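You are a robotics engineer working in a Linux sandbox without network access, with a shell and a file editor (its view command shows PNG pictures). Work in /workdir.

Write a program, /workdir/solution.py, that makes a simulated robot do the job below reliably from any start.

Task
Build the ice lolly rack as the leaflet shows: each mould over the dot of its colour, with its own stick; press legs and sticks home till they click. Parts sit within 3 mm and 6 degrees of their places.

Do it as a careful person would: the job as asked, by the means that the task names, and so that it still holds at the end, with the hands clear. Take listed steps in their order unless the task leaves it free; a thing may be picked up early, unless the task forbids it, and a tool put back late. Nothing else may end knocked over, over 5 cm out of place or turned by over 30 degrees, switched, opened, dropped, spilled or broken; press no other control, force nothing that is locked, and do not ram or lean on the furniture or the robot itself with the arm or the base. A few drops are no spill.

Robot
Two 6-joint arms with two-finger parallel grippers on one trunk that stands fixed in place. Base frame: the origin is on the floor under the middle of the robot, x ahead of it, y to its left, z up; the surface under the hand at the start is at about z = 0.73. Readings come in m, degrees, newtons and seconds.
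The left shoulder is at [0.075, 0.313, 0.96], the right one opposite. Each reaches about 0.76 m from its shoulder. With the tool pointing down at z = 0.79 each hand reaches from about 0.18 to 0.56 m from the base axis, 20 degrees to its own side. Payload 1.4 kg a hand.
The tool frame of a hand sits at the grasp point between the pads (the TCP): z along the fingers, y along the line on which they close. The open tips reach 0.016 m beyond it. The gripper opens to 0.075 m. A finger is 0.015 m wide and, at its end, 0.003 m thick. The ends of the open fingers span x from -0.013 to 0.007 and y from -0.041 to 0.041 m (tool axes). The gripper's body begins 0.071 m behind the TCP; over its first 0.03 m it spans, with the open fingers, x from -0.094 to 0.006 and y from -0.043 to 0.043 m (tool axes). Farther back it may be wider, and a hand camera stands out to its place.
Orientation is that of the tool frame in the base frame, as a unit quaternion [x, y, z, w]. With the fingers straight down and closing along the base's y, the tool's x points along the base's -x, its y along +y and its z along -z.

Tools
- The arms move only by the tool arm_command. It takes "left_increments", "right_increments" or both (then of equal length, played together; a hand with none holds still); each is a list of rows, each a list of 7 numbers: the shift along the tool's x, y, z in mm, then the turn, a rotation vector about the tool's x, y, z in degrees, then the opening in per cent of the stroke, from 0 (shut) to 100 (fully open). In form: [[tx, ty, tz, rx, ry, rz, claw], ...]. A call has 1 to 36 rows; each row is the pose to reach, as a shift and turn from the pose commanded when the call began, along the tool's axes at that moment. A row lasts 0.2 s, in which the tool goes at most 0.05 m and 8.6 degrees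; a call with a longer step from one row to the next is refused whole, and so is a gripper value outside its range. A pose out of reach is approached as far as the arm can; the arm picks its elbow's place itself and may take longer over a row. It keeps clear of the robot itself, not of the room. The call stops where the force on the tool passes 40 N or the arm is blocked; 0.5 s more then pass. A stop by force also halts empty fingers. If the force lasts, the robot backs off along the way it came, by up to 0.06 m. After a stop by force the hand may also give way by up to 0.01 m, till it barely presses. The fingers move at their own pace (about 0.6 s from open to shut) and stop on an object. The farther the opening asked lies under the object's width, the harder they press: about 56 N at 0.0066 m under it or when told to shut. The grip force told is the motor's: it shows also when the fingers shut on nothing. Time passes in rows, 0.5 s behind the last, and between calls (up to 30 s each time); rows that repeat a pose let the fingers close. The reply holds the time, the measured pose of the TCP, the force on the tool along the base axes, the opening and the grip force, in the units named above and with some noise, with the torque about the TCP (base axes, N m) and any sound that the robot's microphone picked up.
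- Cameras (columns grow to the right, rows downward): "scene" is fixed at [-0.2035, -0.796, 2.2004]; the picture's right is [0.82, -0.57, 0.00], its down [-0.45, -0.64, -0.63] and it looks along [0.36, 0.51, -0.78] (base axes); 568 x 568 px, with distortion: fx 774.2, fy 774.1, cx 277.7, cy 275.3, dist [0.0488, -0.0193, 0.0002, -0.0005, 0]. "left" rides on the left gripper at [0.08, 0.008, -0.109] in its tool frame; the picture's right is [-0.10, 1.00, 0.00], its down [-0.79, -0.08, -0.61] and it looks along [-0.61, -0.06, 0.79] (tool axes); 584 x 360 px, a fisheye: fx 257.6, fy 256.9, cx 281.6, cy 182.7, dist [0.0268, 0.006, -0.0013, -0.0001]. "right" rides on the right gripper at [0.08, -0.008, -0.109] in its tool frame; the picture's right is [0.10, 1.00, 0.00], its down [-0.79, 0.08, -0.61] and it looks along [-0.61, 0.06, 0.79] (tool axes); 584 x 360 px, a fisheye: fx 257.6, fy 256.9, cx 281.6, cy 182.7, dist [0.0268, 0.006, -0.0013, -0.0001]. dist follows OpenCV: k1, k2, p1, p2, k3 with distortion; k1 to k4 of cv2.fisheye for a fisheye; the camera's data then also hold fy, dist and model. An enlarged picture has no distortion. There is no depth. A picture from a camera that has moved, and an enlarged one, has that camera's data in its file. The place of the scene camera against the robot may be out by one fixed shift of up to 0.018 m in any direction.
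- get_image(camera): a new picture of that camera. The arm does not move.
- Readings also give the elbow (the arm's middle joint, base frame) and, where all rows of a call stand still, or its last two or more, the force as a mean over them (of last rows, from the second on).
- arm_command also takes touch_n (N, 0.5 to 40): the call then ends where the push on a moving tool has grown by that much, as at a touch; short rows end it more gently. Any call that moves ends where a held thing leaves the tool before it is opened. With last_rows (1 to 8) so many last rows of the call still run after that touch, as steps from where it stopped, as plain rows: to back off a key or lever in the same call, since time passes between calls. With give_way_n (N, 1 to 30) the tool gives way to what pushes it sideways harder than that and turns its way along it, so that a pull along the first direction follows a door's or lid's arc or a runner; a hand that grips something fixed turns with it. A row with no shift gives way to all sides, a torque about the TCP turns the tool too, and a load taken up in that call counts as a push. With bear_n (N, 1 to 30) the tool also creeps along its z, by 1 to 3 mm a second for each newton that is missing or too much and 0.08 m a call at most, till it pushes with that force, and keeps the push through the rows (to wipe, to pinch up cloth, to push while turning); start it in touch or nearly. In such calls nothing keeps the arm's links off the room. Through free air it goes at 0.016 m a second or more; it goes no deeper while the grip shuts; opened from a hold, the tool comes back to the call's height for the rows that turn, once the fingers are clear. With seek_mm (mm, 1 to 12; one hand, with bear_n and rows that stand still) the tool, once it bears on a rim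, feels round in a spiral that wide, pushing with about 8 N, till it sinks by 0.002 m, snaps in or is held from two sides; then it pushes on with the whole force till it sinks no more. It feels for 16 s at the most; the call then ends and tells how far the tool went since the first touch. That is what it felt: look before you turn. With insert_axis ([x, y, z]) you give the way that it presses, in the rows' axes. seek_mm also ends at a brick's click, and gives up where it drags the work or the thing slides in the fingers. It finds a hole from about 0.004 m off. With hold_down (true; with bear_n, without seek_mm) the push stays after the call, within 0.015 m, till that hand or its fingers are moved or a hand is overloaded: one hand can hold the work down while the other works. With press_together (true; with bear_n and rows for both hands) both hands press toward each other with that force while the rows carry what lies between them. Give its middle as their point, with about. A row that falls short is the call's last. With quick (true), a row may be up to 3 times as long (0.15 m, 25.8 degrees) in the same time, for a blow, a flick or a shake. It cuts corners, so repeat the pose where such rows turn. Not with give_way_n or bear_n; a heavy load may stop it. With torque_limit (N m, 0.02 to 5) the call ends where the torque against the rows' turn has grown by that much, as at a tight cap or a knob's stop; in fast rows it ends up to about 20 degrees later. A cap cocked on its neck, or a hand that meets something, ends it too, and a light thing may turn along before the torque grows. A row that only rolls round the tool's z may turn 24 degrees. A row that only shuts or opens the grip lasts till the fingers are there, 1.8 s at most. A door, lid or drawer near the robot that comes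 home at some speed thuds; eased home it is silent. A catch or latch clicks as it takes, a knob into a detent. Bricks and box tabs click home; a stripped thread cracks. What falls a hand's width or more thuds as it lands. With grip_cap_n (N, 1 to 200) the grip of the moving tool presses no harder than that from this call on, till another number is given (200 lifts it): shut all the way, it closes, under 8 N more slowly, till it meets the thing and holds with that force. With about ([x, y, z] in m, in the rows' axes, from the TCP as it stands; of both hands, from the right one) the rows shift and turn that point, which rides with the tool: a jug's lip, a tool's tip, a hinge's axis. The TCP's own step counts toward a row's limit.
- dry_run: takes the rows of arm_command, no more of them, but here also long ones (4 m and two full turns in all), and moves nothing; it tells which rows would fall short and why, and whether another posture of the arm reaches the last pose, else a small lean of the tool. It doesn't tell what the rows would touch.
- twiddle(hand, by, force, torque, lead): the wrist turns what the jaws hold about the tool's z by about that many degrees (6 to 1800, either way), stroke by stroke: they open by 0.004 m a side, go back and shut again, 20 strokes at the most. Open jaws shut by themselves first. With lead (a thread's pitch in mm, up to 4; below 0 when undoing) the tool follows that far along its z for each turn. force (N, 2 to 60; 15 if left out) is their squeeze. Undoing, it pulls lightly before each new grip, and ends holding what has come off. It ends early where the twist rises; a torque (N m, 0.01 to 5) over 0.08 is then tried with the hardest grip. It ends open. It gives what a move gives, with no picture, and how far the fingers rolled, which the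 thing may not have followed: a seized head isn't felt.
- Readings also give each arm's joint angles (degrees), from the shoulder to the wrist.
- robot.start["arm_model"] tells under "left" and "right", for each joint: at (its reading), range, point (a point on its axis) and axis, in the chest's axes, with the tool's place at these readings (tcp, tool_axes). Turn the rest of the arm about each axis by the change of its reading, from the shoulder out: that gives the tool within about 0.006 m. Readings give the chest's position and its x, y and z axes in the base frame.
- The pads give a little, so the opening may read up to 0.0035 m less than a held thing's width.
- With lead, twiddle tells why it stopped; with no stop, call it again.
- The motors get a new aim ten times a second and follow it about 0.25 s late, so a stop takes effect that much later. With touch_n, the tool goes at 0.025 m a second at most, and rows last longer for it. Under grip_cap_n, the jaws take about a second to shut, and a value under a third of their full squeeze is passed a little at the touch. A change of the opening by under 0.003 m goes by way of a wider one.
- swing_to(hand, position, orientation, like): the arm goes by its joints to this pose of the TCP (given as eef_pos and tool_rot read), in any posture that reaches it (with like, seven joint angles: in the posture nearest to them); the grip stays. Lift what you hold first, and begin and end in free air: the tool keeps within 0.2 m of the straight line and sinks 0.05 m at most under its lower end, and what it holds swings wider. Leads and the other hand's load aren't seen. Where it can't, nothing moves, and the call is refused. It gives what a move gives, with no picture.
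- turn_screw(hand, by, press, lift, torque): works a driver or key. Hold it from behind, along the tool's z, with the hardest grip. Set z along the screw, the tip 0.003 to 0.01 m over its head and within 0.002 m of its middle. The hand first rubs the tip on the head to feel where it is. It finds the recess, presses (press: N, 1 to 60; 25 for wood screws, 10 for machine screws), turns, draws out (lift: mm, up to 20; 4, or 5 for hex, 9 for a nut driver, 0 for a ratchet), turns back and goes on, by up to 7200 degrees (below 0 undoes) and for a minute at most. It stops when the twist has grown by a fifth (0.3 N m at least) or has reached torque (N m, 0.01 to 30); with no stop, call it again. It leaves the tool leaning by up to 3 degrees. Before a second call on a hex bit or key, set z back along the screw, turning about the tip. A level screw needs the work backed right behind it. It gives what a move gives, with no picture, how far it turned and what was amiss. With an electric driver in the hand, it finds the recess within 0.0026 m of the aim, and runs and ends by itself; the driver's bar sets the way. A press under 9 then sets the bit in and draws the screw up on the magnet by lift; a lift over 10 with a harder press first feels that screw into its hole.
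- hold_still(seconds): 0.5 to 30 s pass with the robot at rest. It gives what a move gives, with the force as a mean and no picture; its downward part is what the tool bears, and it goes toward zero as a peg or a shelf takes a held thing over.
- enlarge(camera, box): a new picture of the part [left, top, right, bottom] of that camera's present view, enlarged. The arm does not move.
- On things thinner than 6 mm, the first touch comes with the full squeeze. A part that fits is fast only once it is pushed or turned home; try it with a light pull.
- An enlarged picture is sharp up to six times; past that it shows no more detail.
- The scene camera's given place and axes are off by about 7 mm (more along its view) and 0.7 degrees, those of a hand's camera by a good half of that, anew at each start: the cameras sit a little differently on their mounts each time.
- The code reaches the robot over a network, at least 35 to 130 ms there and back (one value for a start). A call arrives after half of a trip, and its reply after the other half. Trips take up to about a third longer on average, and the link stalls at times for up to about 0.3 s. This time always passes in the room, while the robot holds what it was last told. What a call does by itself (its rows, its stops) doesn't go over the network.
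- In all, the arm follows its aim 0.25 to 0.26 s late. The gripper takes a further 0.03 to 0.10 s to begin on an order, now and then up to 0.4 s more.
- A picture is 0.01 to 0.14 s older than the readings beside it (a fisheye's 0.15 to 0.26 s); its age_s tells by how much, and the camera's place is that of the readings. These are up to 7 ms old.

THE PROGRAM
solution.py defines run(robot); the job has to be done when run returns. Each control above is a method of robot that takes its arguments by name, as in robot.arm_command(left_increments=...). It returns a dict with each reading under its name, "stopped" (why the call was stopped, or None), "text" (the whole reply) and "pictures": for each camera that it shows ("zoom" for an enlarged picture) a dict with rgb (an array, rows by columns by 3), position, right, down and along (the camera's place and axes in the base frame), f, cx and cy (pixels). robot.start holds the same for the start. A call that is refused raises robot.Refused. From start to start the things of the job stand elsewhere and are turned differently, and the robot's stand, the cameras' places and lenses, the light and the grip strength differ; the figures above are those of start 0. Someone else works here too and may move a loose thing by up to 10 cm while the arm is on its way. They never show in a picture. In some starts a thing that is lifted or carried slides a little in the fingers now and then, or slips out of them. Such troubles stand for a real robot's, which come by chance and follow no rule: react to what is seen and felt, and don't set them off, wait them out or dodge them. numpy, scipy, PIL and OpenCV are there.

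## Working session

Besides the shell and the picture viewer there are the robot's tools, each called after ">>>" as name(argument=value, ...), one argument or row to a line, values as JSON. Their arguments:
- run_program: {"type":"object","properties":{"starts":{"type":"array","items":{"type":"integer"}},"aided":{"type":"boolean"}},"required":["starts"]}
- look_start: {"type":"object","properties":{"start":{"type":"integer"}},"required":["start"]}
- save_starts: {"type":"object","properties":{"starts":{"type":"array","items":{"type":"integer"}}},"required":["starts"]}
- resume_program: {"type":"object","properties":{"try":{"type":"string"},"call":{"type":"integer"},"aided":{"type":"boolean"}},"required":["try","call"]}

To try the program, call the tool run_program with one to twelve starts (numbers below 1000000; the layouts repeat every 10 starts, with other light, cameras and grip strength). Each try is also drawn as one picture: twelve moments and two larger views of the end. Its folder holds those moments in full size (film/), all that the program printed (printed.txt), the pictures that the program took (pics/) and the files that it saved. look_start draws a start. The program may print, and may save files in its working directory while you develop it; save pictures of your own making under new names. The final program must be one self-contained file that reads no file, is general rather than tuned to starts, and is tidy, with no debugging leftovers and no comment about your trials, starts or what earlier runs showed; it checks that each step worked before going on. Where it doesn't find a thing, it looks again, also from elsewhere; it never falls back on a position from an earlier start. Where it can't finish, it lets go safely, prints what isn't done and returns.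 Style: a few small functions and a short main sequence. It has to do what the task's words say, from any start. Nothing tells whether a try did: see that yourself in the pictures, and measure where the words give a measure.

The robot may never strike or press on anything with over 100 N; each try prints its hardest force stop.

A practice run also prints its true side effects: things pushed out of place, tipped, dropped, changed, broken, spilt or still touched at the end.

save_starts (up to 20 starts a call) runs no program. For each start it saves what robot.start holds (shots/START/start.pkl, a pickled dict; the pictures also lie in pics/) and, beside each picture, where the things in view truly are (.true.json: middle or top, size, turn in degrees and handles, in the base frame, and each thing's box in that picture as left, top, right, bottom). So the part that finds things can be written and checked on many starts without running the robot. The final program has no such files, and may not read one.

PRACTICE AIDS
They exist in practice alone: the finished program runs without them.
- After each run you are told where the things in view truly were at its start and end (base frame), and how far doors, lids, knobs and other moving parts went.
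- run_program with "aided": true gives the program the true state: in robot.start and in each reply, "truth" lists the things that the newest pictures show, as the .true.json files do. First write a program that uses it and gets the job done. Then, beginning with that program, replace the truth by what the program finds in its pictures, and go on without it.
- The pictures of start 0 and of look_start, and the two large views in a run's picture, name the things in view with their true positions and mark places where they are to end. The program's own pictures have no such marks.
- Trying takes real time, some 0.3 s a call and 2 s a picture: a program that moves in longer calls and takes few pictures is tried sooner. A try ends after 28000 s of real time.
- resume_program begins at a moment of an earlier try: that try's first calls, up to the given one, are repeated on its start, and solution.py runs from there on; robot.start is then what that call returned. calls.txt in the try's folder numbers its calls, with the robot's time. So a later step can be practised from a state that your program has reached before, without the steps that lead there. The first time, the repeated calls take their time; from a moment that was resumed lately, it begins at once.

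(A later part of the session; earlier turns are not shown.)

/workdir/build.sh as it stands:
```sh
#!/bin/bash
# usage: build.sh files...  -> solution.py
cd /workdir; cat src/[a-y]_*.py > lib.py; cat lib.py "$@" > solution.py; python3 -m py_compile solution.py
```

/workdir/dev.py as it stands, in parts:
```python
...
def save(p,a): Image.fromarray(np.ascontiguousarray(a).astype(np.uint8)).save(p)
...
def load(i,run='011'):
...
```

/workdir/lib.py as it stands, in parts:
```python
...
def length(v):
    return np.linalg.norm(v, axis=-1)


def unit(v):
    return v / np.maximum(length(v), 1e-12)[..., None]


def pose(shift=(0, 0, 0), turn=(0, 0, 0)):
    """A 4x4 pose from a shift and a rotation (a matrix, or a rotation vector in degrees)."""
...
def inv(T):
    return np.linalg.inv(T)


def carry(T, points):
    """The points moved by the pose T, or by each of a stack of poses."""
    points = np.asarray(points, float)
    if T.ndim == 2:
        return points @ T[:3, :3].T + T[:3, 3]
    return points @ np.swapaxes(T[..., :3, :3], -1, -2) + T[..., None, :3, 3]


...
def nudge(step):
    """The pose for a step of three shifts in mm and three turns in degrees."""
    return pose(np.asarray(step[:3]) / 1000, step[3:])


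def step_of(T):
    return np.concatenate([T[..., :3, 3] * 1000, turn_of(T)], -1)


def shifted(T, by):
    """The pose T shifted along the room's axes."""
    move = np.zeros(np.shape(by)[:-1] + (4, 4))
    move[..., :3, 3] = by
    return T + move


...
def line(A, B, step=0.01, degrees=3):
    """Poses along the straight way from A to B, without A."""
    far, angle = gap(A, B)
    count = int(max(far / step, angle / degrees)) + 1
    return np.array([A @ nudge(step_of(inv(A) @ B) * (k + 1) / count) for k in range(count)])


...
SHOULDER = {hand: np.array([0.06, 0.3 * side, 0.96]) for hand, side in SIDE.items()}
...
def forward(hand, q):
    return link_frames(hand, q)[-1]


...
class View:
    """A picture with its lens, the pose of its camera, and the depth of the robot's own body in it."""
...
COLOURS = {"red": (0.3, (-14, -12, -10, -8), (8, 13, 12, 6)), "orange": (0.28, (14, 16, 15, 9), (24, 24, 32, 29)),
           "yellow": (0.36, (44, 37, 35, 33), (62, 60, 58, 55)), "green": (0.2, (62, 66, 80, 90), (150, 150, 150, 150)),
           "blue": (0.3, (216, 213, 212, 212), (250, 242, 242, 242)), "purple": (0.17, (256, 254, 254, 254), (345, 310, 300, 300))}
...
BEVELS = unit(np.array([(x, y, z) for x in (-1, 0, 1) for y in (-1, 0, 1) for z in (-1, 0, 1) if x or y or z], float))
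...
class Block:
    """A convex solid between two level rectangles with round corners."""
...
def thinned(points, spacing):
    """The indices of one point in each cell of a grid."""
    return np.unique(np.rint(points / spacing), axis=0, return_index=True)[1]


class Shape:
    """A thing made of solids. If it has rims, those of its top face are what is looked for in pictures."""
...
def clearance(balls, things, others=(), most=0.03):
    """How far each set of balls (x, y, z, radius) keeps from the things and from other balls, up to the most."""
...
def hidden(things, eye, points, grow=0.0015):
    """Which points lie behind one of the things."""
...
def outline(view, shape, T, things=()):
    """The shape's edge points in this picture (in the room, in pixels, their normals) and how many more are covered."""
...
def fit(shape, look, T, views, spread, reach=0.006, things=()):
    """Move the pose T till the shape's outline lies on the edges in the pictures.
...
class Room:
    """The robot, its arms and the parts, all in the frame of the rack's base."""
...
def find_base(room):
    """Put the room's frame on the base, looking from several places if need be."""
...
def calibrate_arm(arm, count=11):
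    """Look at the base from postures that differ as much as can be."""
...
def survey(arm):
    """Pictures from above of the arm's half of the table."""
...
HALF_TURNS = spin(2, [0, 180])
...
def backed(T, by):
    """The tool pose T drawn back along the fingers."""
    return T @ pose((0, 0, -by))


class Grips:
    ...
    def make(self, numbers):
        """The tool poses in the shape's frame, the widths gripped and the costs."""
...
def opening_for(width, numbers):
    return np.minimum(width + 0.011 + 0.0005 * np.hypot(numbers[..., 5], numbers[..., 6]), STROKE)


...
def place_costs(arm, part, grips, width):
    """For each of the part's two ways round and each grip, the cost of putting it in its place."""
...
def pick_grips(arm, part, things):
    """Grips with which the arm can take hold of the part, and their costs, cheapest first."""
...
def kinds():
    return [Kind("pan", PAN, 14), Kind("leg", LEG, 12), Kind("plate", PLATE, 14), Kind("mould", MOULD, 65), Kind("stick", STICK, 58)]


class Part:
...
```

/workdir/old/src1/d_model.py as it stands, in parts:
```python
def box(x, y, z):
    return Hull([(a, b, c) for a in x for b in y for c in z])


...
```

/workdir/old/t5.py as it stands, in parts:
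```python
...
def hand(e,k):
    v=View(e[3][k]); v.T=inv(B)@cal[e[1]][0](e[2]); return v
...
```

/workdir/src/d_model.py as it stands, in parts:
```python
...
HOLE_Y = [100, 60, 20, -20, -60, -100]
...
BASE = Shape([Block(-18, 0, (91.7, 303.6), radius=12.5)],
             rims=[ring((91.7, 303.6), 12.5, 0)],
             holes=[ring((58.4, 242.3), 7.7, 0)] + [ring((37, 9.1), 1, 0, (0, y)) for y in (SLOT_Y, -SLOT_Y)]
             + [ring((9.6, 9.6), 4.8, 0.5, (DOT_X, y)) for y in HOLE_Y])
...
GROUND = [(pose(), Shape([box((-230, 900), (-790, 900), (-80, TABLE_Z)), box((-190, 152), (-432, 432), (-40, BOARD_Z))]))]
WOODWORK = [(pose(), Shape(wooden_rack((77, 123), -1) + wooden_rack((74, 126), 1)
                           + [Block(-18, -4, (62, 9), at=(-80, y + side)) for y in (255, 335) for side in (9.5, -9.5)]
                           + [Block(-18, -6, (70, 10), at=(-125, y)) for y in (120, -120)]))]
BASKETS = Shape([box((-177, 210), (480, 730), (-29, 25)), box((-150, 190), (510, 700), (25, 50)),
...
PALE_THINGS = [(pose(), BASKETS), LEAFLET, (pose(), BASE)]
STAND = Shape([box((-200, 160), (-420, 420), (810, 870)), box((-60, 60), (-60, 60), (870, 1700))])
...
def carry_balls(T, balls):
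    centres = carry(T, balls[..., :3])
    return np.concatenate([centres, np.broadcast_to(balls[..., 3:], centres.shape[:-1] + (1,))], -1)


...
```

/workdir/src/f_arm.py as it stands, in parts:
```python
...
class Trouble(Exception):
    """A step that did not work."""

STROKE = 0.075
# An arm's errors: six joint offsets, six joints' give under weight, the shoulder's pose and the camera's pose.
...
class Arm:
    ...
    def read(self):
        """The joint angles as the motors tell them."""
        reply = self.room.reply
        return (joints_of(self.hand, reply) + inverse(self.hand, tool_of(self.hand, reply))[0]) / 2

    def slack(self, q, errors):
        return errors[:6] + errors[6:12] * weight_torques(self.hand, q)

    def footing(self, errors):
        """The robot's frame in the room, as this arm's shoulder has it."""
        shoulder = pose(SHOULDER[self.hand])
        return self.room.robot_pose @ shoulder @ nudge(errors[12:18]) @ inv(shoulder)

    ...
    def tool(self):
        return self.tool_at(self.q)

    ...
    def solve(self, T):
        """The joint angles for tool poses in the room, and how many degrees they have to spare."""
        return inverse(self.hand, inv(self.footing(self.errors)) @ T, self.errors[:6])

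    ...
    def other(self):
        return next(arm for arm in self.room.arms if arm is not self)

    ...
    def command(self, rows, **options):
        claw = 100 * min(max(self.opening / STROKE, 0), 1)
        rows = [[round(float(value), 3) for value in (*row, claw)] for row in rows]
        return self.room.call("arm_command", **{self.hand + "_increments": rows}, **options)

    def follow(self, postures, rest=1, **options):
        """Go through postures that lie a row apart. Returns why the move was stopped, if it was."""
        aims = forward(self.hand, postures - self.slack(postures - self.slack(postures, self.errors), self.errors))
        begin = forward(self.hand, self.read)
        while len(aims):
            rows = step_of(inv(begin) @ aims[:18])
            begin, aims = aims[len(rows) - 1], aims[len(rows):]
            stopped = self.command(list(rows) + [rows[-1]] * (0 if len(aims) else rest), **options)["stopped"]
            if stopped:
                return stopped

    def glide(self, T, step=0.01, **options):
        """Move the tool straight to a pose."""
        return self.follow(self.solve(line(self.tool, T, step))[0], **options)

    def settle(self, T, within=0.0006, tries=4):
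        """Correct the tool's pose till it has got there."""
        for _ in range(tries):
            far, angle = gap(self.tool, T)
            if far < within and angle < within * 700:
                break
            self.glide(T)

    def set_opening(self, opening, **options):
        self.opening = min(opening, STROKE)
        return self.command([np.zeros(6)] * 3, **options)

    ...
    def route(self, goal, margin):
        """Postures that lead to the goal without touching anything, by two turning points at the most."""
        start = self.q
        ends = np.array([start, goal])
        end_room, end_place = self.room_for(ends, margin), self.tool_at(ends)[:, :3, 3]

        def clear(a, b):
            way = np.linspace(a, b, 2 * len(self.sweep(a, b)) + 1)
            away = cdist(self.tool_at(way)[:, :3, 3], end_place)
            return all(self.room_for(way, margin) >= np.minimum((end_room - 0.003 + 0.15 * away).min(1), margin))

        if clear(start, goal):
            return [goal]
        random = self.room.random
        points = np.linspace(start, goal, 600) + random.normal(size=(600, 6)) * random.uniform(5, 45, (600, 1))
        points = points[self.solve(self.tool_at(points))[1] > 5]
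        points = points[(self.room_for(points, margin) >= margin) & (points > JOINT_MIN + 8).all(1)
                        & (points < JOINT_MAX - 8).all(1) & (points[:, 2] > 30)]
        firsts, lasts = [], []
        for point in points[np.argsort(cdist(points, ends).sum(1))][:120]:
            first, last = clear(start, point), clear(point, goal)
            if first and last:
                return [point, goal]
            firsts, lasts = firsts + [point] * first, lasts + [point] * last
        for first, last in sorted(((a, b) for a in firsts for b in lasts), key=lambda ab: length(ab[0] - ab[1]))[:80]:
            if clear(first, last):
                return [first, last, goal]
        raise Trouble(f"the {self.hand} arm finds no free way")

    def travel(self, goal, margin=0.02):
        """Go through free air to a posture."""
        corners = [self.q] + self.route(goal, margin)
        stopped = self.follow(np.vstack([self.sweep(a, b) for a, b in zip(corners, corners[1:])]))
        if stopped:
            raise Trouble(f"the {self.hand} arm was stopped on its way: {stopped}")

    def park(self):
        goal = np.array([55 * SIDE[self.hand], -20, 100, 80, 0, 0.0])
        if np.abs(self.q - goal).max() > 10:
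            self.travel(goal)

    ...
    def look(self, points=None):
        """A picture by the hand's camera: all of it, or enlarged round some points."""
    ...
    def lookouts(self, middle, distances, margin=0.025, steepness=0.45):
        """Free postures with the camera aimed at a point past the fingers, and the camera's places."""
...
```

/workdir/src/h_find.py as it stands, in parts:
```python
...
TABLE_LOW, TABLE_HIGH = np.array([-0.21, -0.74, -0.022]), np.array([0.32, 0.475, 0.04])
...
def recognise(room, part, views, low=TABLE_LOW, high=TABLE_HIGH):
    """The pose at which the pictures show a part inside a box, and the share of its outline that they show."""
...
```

```bash
cd /workdir && python3 - <<'E'
s=open('src/d_model.py').read()
s=s.replace('''                           + [Block(-18, -6, (70, 10)''','''                           + [Block(-18, -4, (12, 28), at=(x, y)) for y in (255, 335) for x in (-105, -55)]
                           + [Block(-18, -6, (70, 10)''')
open('src/d_model.py','w').write(s)
s=open('src/h_find.py').read()
s+='''

def close_views(arm, points, count, but=None):
    """Enlarged pictures of some points, from directions that differ."""
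    middle, things = (points.min(0) + points.max(0)) / 2, arm.room.things(but)
    size = length(points - middle).max()
    q, eyes = (column[:150] for column in arm.lookouts(middle, (0.14 + 0.7 * size, 0.21 + 0.7 * size), 0.02, 0.5))
    sights = unit(eyes - middle)
    marks = points[thinned(points, size / 3)] + 0.003 * Z
    cost = 3 * np.array([hidden(things, eye, marks, 0).mean() for eye in eyes]) - 0.5 * sights[:, 2]
    views = []
    for _ in range(2 * count):
        if len(views) == count or not len(q):
            break
        k = np.argmin(cost + length(q - arm.q) / 300)
        cost += 3 * (0.8 - length(sights - sights[k])).clip(0)
        try:
            arm.travel(q[k])
        except NoWay:
            continue
        views.append(arm.look(points + 0.015 * unit(points - middle)))
    return views


def inspect(arm, part):
    """Look at a part from close by. If it isn't where it was, look for it round there and then everywhere."""
    room, shape = arm.room, part.shape
    arm.other.park()
    for reach in (0, 0.02, 0.12) if part.pose is not None else ():
        middle, points = carry(part.pose, shape.middle), carry(part.pose, shape.balls[:, :3])
        if reach != 0.02:
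            views = close_views(arm, points + reach * unit(points - middle) * (1, 1, 0), 3 if reach else 2, part)
        if reach:
            T, score = recognise(room, part, views, np.maximum(middle - reach, TABLE_LOW), middle + (reach, reach, 0.02))
        else:
            T, score, _ = fit(shape, part.look, part.pose, views, [6, 6, 6, 8, 8, 8], 0.006, room.things(part))
        if score > (0.6 if reach else 0.8):
            part.pose, part.score = T, score
            return
    raise Trouble(f"the {part.name} is not to be seen")
'''
open('src/h_find.py','w').write(s)
s=open('src/f_arm.py').read()
s=s.replace('''STROKE = 0.075''','''class NoWay(Trouble):
    """A move that can't be planned."""


STROKE = 0.075''').replace('raise Trouble(f"the {self.hand} arm finds no free way")','raise NoWay(f"the {self.hand} arm finds no free way")')
s=s.replace('''    def set_opening(self''','''    def trace(self, poses, step=0.01, **options):
        """Move the tool straight from pose to pose."""
        corners = [self.tool, *poses]
        return self.follow(self.solve(np.vstack([line(a, b, step) for a, b in zip(corners, corners[1:])]))[0], **options)

    def press(self, direction, force, seconds=1.0, **options):
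        """Push along a direction of the room with a force."""
        here, there = (self.aims(self.solve(shifted(self.tool, by * direction))[0]) for by in (0, 0.003))
        axis = [round(float(value), 4) for value in unit((inv(here) @ there)[:3, 3])]
        return self.command([np.zeros(6)] * int(5 * seconds), bear_n=force, insert_axis=axis, **options)

    def set_opening(self''')
s=s.replace('''        aims = forward(self.hand, postures - self.slack(postures - self.slack(postures, self.errors), self.errors))
        begin = forward''','''        aims, begin = self.aims(postures), forward''').replace('''    def follow(self''','''    def aims(self, q):
        """The tool poses that the motors read in these postures."""
        return forward(self.hand, q - self.slack(q - self.slack(q, self.errors), self.errors))

    def follow(self''')
s=s.replace('''    def glide(self, T, step=0.01, **options):
        """Move the tool straight to a pose."""
        return self.follow(self.solve(line(self.tool, T, step))[0], **options)

''','').replace("self.glide(T)","self.trace([T])")
open('src/f_arm.py','w').write(s)
E
cat > src/k_moves.py <<'E'


# ---------------------------------------------------------------- taking hold and letting go

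def way_out(arm, T, opening, things, load=None, first=None):
    """Two poses by which the tool gets from T into free air, with a load of balls in its frame; or None."""
    back = -T[:3, 2]
    homeward = unit((carry(arm.footing(arm.errors), SHOULDER[arm.hand]) - T[:3, 3]) * (1, 1, 0))
    first = (Z if load is not None else back) if first is None else first
    sides = unit(BEVELS[BEVELS[:, 2] >= 0] + 0.15 * Z)
    plain = [(0.04 * first, 0.04 * then) for then in (first, Z, unit(Z + homeward))]
    winding = [(far * way, 0.06 * then) for way in (first, back, unit(back + Z), *sides) for far in (0.012, 0.03, 0.06)
               for then in (Z, unit(Z + homeward), back)]
    for legs in (np.array(plain), np.array(winding)):
        share = np.array([0, 0.08, 0.2, 0.35, 0.5, 0.65, 0.8, 1])[:, None]
        shifts = np.concatenate([share * legs[:, :1], legs[:, :1] + share[2:] * legs[:, 1:]], 1)
        poses = shifted(T, shifts)
        q, spare = arm.solve(poses)
        bodies = [arm.balls(q, opening)] + ([] if load is None else [carry_balls(poses, load)])
        good, roomy = (spare > 1).all(1), 0
        for balls in bodies:
            space = clearance(balls, things + [(arm.footing(arm.errors), STAND)], most=0.015)
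            good &= (space >= np.minimum(space[:, :1], 0.003) - 0.0006).all(1) & (space[:, -1] > 0.006)
            roomy += np.sqrt(space.clip(0)).mean(1)
        if good.any():
            k = np.argmax(np.where(good, roomy + 0.02 * unit(legs[:, 0]) @ first, -1))
            return poses[k, [len(share) - 1, -1]]


def see_in_hand(arm, spread=(2, 0.6, 2, 1, 5, 1)):
    """Measure how the part lies in the hand. spread is how far it may be off, along and about the tool's axes."""
    part = arm.load
    T = arm.tool @ part.in_hand
    points = carry(T, part.shape.balls[:, :3])
    view = arm.look(points + 0.012 * unit(points - points.mean(0)))
    turned = np.array([step_of(inv(part.in_hand) @ nudge(step) @ part.in_hand) for step in 0.01 * np.diag(spread)]) * 100
    found, score, _ = fit(part.shape, part.look, T, [view], inv(turned.T @ turned), 0.006)
    if score > 0.5:
        part.in_hand = inv(arm.tool) @ found
    return score, view


def take(arm, part, numbers):
    """Pick a part up with a grip. Returns False, with nothing touched, if there is no way to it."""
    things, grips = arm.room.things(part), part.kind.grips
    grip, width, _ = (column[0] for column in grips.make(numbers[None]))
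    opening = opening_for(width, numbers)
    way_in = way_out(arm, part.pose @ grip, opening, things + [(part.pose, part.shape)])
    lift = way_out(arm, part.pose @ grip, width, things, carry_balls(inv(grip), part.shape.balls))
    if way_in is None or lift is None:
        return False
    arm.set_opening(opening)
    arm.travel(arm.solve(way_in[1])[0])
    points = carry(part.pose, part.shape.balls[:, :3])
    view = arm.look(points + 0.012 * unit(points - points.mean(0)))
    T, score, _ = fit(part.shape, part.look, part.pose, [view], [2, 2, 2, 2, 2, 2], 0.005, things)
    note("pre-grasp", score, step_of(inv(part.pose) @ T), view=view, draw=[(T, part.shape)])
    if score < 0.5:
        raise Trouble(f"the {part.name} is no longer where it was")
    change, part.pose = T @ inv(part.pose), T
    arm.trace([change @ way_in[0], T @ grip], 0.006)
    arm.settle(T @ grip, 0.0008, 3)
    note("at grip", step_of(inv(T @ grip) @ arm.tool))
    arm.set_opening(0)
    note("gripped", arm.width, width)
    arm.load, part.in_hand = part, inv(arm.tool) @ T
    stopped = arm.trace(change @ lift, 0.008)
    before = part.in_hand
    score, view = see_in_hand(arm)
    note("in hand", stopped, score, step_of(part.in_hand @ inv(before)), view=view, draw=[(arm.tool @ part.in_hand, part.shape)])
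    return True


def let_go(arm, resting):
    """Open the fingers a little, leave the part at that pose, and draw the hand away."""
    part, opening = arm.load, arm.width + 0.011
    arm.set_opening(opening)
    arm.load, part.pose, part.in_hand = None, resting, None
    way = way_out(arm, arm.tool, opening, arm.room.things())
    arm.trace([backed(arm.tool, 0.05)] if way is None else way, 0.008)
E
cat > exp/devlog.py <<'E'


import pickle, time, traceback, os, json
np.set_printoptions(precision=2,suppress=True,linewidth=170)
_N=[0]; _ROOM=[None]; LOG=open('log.txt','w')
def note(*a,view=None,draw=()):
    f=lambda x: '%.4g'%x if isinstance(x,float) else str(x)
    tag=''
    if view is not None:
        from PIL import Image
        im=view.rgb.copy()
        for T,s in draw:
            for p in outline(view,s,T)[1]: cv2.circle(im,tuple(np.rint(p*16).astype(int)),14,(255,0,255),-1,cv2.LINE_AA,4)
        _N[0]+=1; tag='[%03d]'%_N[0]; Image.fromarray(im).save('n%03d.jpg'%_N[0],quality=88)
    r=_ROOM[0]; print('#%d t%.0f'%(r.robot.n,r.reply['t']) if r else '',*map(f,a),tag,file=LOG,flush=True)
class Logged:
    def __init__(self, robot):
        self._r=robot; self.start=robot.start; self.Refused=robot.Refused; self.n=0; self.t0=time.time(); self.f=open('replies.txt','w'); self.truth={}
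    def __getattr__(self,name):
        def f(**k):
            r=getattr(self._r,name)(**k); self.n+=1
            short={a:(b if not a.endswith('increments') else (len(b),b[-1])) for a,b in k.items()}
            print('##',self.n,name,short,'\n',r['text'] if name not in('get_image','enlarge') else '',file=self.f,flush=True)
            return r
        return f
def dump(room,name):
    d=dict(robot_pose=room.robot_pose,reply={k:v for k,v in room.reply.items() if k!='pictures'},n=room.robot.n,
      arms=[dict({k:v for k,v in a.__dict__.items() if k not in('room','load')},load=room.parts.index(a.load) if a.load else None) for a in room.arms],
      parts=[dict({k:v for k,v in p.__dict__.items() if k not in('kind','shape')},kind=p.kind.name) for p in room.parts])
    for a in d['arms']:
        v=copy.copy(a['fisheye']); v.rgb=v.smooth=v.depth=None; a['fisheye']=v.__dict__
    pickle.dump(d,open('state_%04d_%s.pkl'%(room.robot.n,name.replace(' ','_')),'wb'))
def restore(robot,path):
    d=pickle.load(open(path,'rb')); K={k.name:k for k in kinds()}
    room=Room.__new__(Room); room.robot=robot; room.reply={**d['reply']}; room.random=np.random.default_rng(0); room.sounds=[]; room.robot_pose=d['robot_pose']; robot.n=d['n']
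    room.fixed=GROUND+WOODWORK+PALE_THINGS; room.parts=[]; room.arms=[]
    for s in d['parts']:
        p=Part(K[s['kind']],s['look']); p.__dict__.update({k:v for k,v in s.items() if k!='kind'}); room.parts.append(p)
    for s in d['arms']:
        a=Arm.__new__(Arm); a.__dict__.update(s); a.room=room; v=View.__new__(View); v.__dict__.update(s['fisheye']); a.fisheye=v; a.load=None if s['load'] is None else room.parts[s['load']]; room.arms.append(a)
    _ROOM[0]=room
    return room
E
cat > exp/e5.py <<'E'
def prepare(room):
    find_base(room)
    room.fixed=room.fixed+[(pose(),Shape([box((-200,350),(-700,600),(-29,85))]))]
    views=[]
    for arm in room.arms: calibrate_arm(arm); views+=survey(arm)
    room.fixed=room.fixed[:-1]
    K={k.name:k for k in kinds()}
    room.parts=[Part(K['pan'],'grey',pose((0,0,-.01))),Part(K['leg'],'grey',pose((0,-.137,0))),Part(K['leg'],'grey',pose((0,.137,0))),Part(K['plate'],'white',pose((0,0,.076)))]
    room.parts+=[Part(K['mould'],c,pose((0,y/1e3,.076))) for c,y in zip(COLOURS,HOLE_Y)]+[Part(K['stick'],c,pose((0,y/1e3,.091))) for c,y in zip(COLOURS,HOLE_Y)]
    for lim in (1,.65):
        for p in room.parts[4:]+room.parts[3:4]+room.parts[:3]:
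            if p.score<lim:
                p.pose,p.score=recognise(room,p,views)
                if lim==1 and p.score<.45: p.pose=None
    note([round(float(p.score),2) for p in room.parts]); dump(room,'surveyed')
def direct(room,part):
    inspect(room.arms[int(part.pose[1,3]<0)],part); note(part.name,'inspected',part.score,step_of(part.pose))
    opts=[]
    for arm in room.arms:
        n,c=pick_grips(arm,part,room.things(part))
        if not len(n): continue
        T,w,_=part.kind.grips.make(n*(1,1,1,1,1,0,0)); pc=place_costs(arm,part,T,w).min(0)
        opts+=[(a+b,arm,x) for a,b,x in zip(c,pc,n)]
    for c,arm,n in sorted(opts,key=lambda o:o[0])[:10]:
        arm.other.park(); note('try',arm.hand,c,n)
        if take(arm,part,n): break
    turn=HALF_TURNS[place_costs(arm,part,inv(part.in_hand)[None],np.array([arm.width]))[:,0].argmin()]; goal=part.goal@turn
    arm.travel(arm.solve(shifted(goal,(part.kind.entry+.02)*Z)@inv(part.in_hand))[0])
    b=part.in_hand; s,v=see_in_hand(arm,(1,.5,1,.5,2,.5)); note('hover',s,step_of(part.in_hand@inv(b)),view=v,draw=[(arm.tool@part.in_hand,part.shape),(pose(),BASE)])
    return arm,goal
def where(arm,goal): return step_of(arm.tool@arm.load.in_hand@inv(goal))[3:], (arm.tool@arm.load.in_hand-goal)[:3,3]*1e3, np.array(arm.room.reply[arm.hand+'_force'])
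def put(arm,part,goal,force):
    room=arm.room; at=lambda h:shifted(goal,h*Z)@inv(part.in_hand); e=part.kind.entry
    arm.trace([at(e+.004)],.005); note('above',*where(arm,goal))
    for k in range(4): arm.trace([at(e+.004)]); note('settle',*where(arm,goal))
    dump(room,'above '+part.name)
    s=arm.trace([at(0)],.003 if e<.03 else .006); note('down',s,*where(arm,goal))
    if where(arm,goal)[1][2]>7:
        r=arm.press(-Z,force,seek_mm=4); note('seek',*where(arm,goal),r['stopped'])
    else:
        r=arm.press(-Z,force,2); note('press',*where(arm,goal),r['stopped'])
    let_go(arm,goal); dump(room,'put '+part.name)
    for v in close_views(arm,carry(goal,part.shape.balls[:,:3]),1,part):
        T,s,_=fit(part.shape,part.look,goal,[v],[3,3,5,3,3,3],.006); note('after',s,step_of(inv(goal)@T),view=v,draw=[(T,part.shape)])
        note([(t['name'],t['centre'],t['yaw'],t['tilt']) for t in room.reply['truth'] if part.kind.name in t['name']])
def run(robot):
    room=_ROOM[0]=Room(Logged(robot))
    try:
        prepare(room)
        for part,force in zip(room.parts[:6],(5,25,25,8,5,5)):
            arm,goal=direct(room,part); put(arm,part,goal,force)
    except Exception: traceback.print_exc()
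E
./build.sh exp/devlog.py exp/e5.py
```

```text
(no output)
```

>>> run_program(
  starts=[7],
  aided=true,
)

```text
start 7: the program ran to its end; ended at 399 s after 231 calls; force stops 0; side effects: lolly leg1 is still touched; picture: runs/013_start7/film.png
truly, at the start (base frame, m): drip pan middle [0.376, -0.415, 0.752], turned 85.0 degrees; rack plate middle [0.28, -0.01, 0.756], turned -90.0 degrees; lolly mould middle [0.299, 0.206, 0.781], turned 94.0 degrees; lolly mould middle [0.584, 0.318, 0.77], turned 89.0 degrees; lolly mould middle [0.525, -0.129, 0.781], turned 139.0 degrees; lolly mould middle [0.25, 0.317, 0.781], turned 132.0 degrees; lolly mould middle [0.392, 0.39, 0.781], turned 38.0 degrees; lolly mould middle [0.511, 0.014, 0.781], turned 26.0 degrees; rack leg middle [0.325, 0.325, 0.791], turned -90.0 degrees; rack leg middle [0.325, 0.245, 0.791], turned -90.0 degrees; lolly stick middle [0.556, -0.507, 0.747], turned 50.0 degrees; lolly stick middle [0.297, -0.284, 0.758], turned 174.0 degrees; lolly stick middle [0.25, -0.364, 0.758], turned 92.0 degrees; lolly stick middle [0.399, -0.247, 0.758], turned -141.0 degrees; lolly stick middle [0.459, -0.265, 0.758], turned 59.0 degrees; lolly stick middle [0.569, -0.394, 0.752], turned 179.0 degrees
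truly, at the end (base frame, m): drip pan middle [0.405, -0.01, 0.758], turned 89.0 degrees; rack plate middle [0.28, -0.01, 0.756], turned -90.0 degrees; lolly mould middle [0.299, 0.206, 0.781], turned 94.0 degrees; lolly mould middle [0.584, 0.318, 0.77], turned 89.0 degrees; lolly mould middle [0.525, -0.129, 0.781], turned 139.0 degrees; lolly mould middle [0.25, 0.317, 0.781], turned 132.0 degrees; lolly mould middle [0.392, 0.39, 0.781], turned 38.0 degrees; lolly mould middle [0.511, 0.014, 0.781], turned 26.0 degrees; rack leg middle [0.396, -0.107, 0.774], turned -31.0 degrees; rack leg middle [0.323, 0.245, 0.869], turned -90.0 degrees; lolly stick middle [0.556, -0.507, 0.747], turned 50.0 degrees; lolly stick middle [0.297, -0.284, 0.758], turned 174.0 degrees; lolly stick middle [0.25, -0.364, 0.758], turned 92.0 degrees; lolly stick middle [0.399, -0.248, 0.758], turned -141.0 degrees; lolly stick middle [0.459, -0.265, 0.758], turned 59.0 degrees; lolly stick middle [0.569, -0.394, 0.752], turned 179.0 degrees
Traceback (most recent call last):
  File "solution.py", line 1314, in run
    arm,goal=direct(room,part); put(arm,part,goal,force)
             ~~~~~~^^^^^^^^^^^
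  File "solution.py", line 1291, in direct
    arm.travel(arm.solve(shifted(goal,(part.kind.entry+.02)*Z)@inv(part.in_hand))[0])
    ~~~~~~~~~~^^^^^^^^^^^^^^^^^^^^^^^^^^^^^^^^^^^^^^^^^^^^^^^^^^^^^^^^^^^^^^^^^^^^^^^
  File "solution.py", line 786, in travel
    corners = [self.q] + self.route(goal, margin)
                         ~~~~~~~~~~^^^^^^^^^^^^^^
  File "solution.py", line 782, in route
    raise NoWay(f"the {self.hand} arm finds no free way")
<run_path>.NoWay: the left arm finds no free way
```

```bash
cd /workdir; ls; ls runs; cat runs/013_start7/log.txt; ls runs/013_start7; wc -l src/*.py exp/*.py
```

```text
__pycache__
build.sh
dev.py
exp
lib.py
mont.py
old
pics
runs
shots
solution.py
src
start0
t1.py
t10.py
t11.py
t12.py
t13.py
t14.py
t15.py
t16.py
t17.py
t18.py
t19.py
t2.py
t20.py
t3.py
t4.py
t5.py
t6.py
t7.py
t8.py
t9.py
v
002_start1
003_start1
004_start6
005_start9
006_start10
007_start10
008_start10
008_start11
009_start10
009_start11
010_start10
010_start11
010_start12
010_start13
010_start14
010_start15
010_start16
010_start17
010_start18
010_start19
011_start10
011_start11
011_start12
011_start13
011_start14
011_start15
011_start16
011_start17
011_start18
011_start19
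012_start9
013_start7
#143 t207 [0.76, 0.78, 0.79, 0.87, 0.73, 0.86, 0.72, 0.76, 0.74, 0.84, 0.73, 0.76, 0.68, 0.79, 0.8, 0.76] 
#149 t245 pan inspected 0.9705 [ -29.44 -406.62  -15.07   -0.76    0.28  175.3 ] 
#149 t245 try right 1.291 [  1.     1.   -23.77  24.57 187.4   -0.55   1.82] 
#153 t252 pre-grasp 0.8083 [-0.42 -0.83 -1.67  0.21 -0.54 -0.31] [001]
#157 t259 at grip [-0.03 -1.69 -0.47  0.23  0.02  0.11] 
#158 t260 gripped 0.0551 0.0565 
#161 t264 in hand None 0.9245 [-0.95 -1.39 -0.13  0.75 -0.22  0.15] [002]
#165 t271 hover 0.783 [-0.03  0.19  0.94 -0.12 -0.31  0.07] [003]
#166 t273 above [ 0.15 -0.28 -0.11] [ 1.07 -0.94 18.64] [-0.2  0.2 -0.7] 
#167 t274 settle [ 0.04 -0.09 -0.1 ] [-0.05 -0.55 17.3 ] [-1.9 -1.9 -1.6] 
#168 t275 settle [0.08 0.   0.21] [ 0.12  0.72 18.2 ] [3.7 2.4 0.3] 
#169 t276 settle [-0.03  0.04  0.13] [ 0.28 -0.04 18.17] [-0.8 -0.9 -0.6] 
#170 t277 settle [-0.03  0.04  0.13] [ 0.28 -0.04 18.17] [-0.9 -1.1 -0.2] 
#171 t280 down None [ 0.    0.12 -0.32] [-0.49 -0.28  0.54] [-1.   0.1 -0.1] 
#172 t282 press [ 0.19 -0.07 -0.28] [-0.22  0.65 -2.62] [0.2 0.3 4. ] None 
#177 t289 after 0.4715 [ 0.28  0.66  2.21  1.99  1.62 -0.89] [004]
#177 t289 [('drip pan', [0.406, -0.01, 0.758], 90.0, 0)] 
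#185 t304 leg inspected 0.9627 [-79.96 334.16  -1.32  -0.04   0.12  -0.36] 
#185 t304 try left 0.6079 [  1.     1.    -2.38  26.5  205.11  -0.46  -2.71] 
#190 t316 pre-grasp 0.6367 [-0.71 -0.87 -1.61 -0.25  0.12  0.37] [005]
#194 t322 at grip [-0.58 -0.66  0.5   0.43 -0.31  0.07] 
#195 t324 gripped 0.0552 0.0565 
#198 t328 in hand None 0.8036 [ 0.36  0.4  -1.55 -0.41 -0.64  0.2 ] [006]
#202 t335 hover 0.823 [-0.05 -0.01  0.01  0.07 -0.27 -0.01] [007]
#203 t337 above [ 0.09 -0.04  0.03] [-0.07  0.7  13.63] [ 7.6 -6.9  0.5] 
#204 t338 settle [-0.06  0.06  0.09] [ 0.65  0.23 17.2 ] [-2.8  3.1 -1.7] 
#205 t339 settle [0.07 0.17 0.03] [-0.74  0.5  15.21] [-8.9 10.4 -1.3] 
#206 t340 settle [-0.02  0.   -0.03] [ 0.42 -0.51 18.03] [-9.   9.3 -0.5] 
#207 t341 settle [0.19 0.12 0.04] [-0.29  0.64 14.18] [ 1.  -0.8 -0.8] 
#208 t343 down None [-0.46 -0.23  0.26] [ 0.94 -1.36 11.25] [ 1.8 -2.2  2.3] 
#209 t360 seek [-0.41 -3.13  1.83] [ 2.92 -4.67  8.84] [ 3.  -0.5 11. ] None 
#214 t368 after 0.08065 [-1.58 -0.22 -0.71 -0.48  0.46 -0.23] [008]
#214 t368 [('rack leg', [0.396, -0.107, 0.774], -71.0, 90), ('rack leg', [0.325, 0.245, 0.791], -90.0, 0)] 
#220 t378 leg inspected 0.8252 [-80.26 255.35  64.79 179.17  -0.24  -0.3 ] 
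#220 t378 try left 50.49 [  1.     0.     0.    55.   346.51   0.     0.  ] 
#224 t387 pre-grasp 0.5589 [ 0.34 -1.88 -1.44  0.5   0.2  -0.28] [009]
#227 t393 at grip [-0.22  0.5   0.56 -0.11 -0.03  0.02] 
#228 t395 gripped 0.0549 0.0565 
#231 t399 in hand None 0.403 [ 0.  0.  0. -0. -0. -0.] [010]
calls.txt
film
film.png
log.txt
n001.jpg
n002.jpg
n003.jpg
n004.jpg
n005.jpg
n006.jpg
n007.jpg
n008.jpg
n009.jpg
n010.jpg
pics
printed.txt
replies.txt
solution.py
state_0143_surveyed.pkl
state_0170_above_pan.pkl
state_0174_put_pan.pkl
state_0207_above_leg.pkl
state_0211_put_leg.pkl
  156 src/a_geom.py
   92 src/b_view.py
  146 src/c_shape.py
   77 src/d_model.py
  135 src/e_fit.py
  221 src/f_arm.py
   88 src/g_room.py
   81 src/h_find.py
  125 src/i_plan.py
   20 src/j_parts.py
   80 src/k_moves.py
   42 exp/devlog.py
   36 exp/e1.py
   58 exp/e2.py
   26 exp/e3.py
   23 exp/e4.py
   52 exp/e5.py
    0 exp/none.py
 1458 total
```

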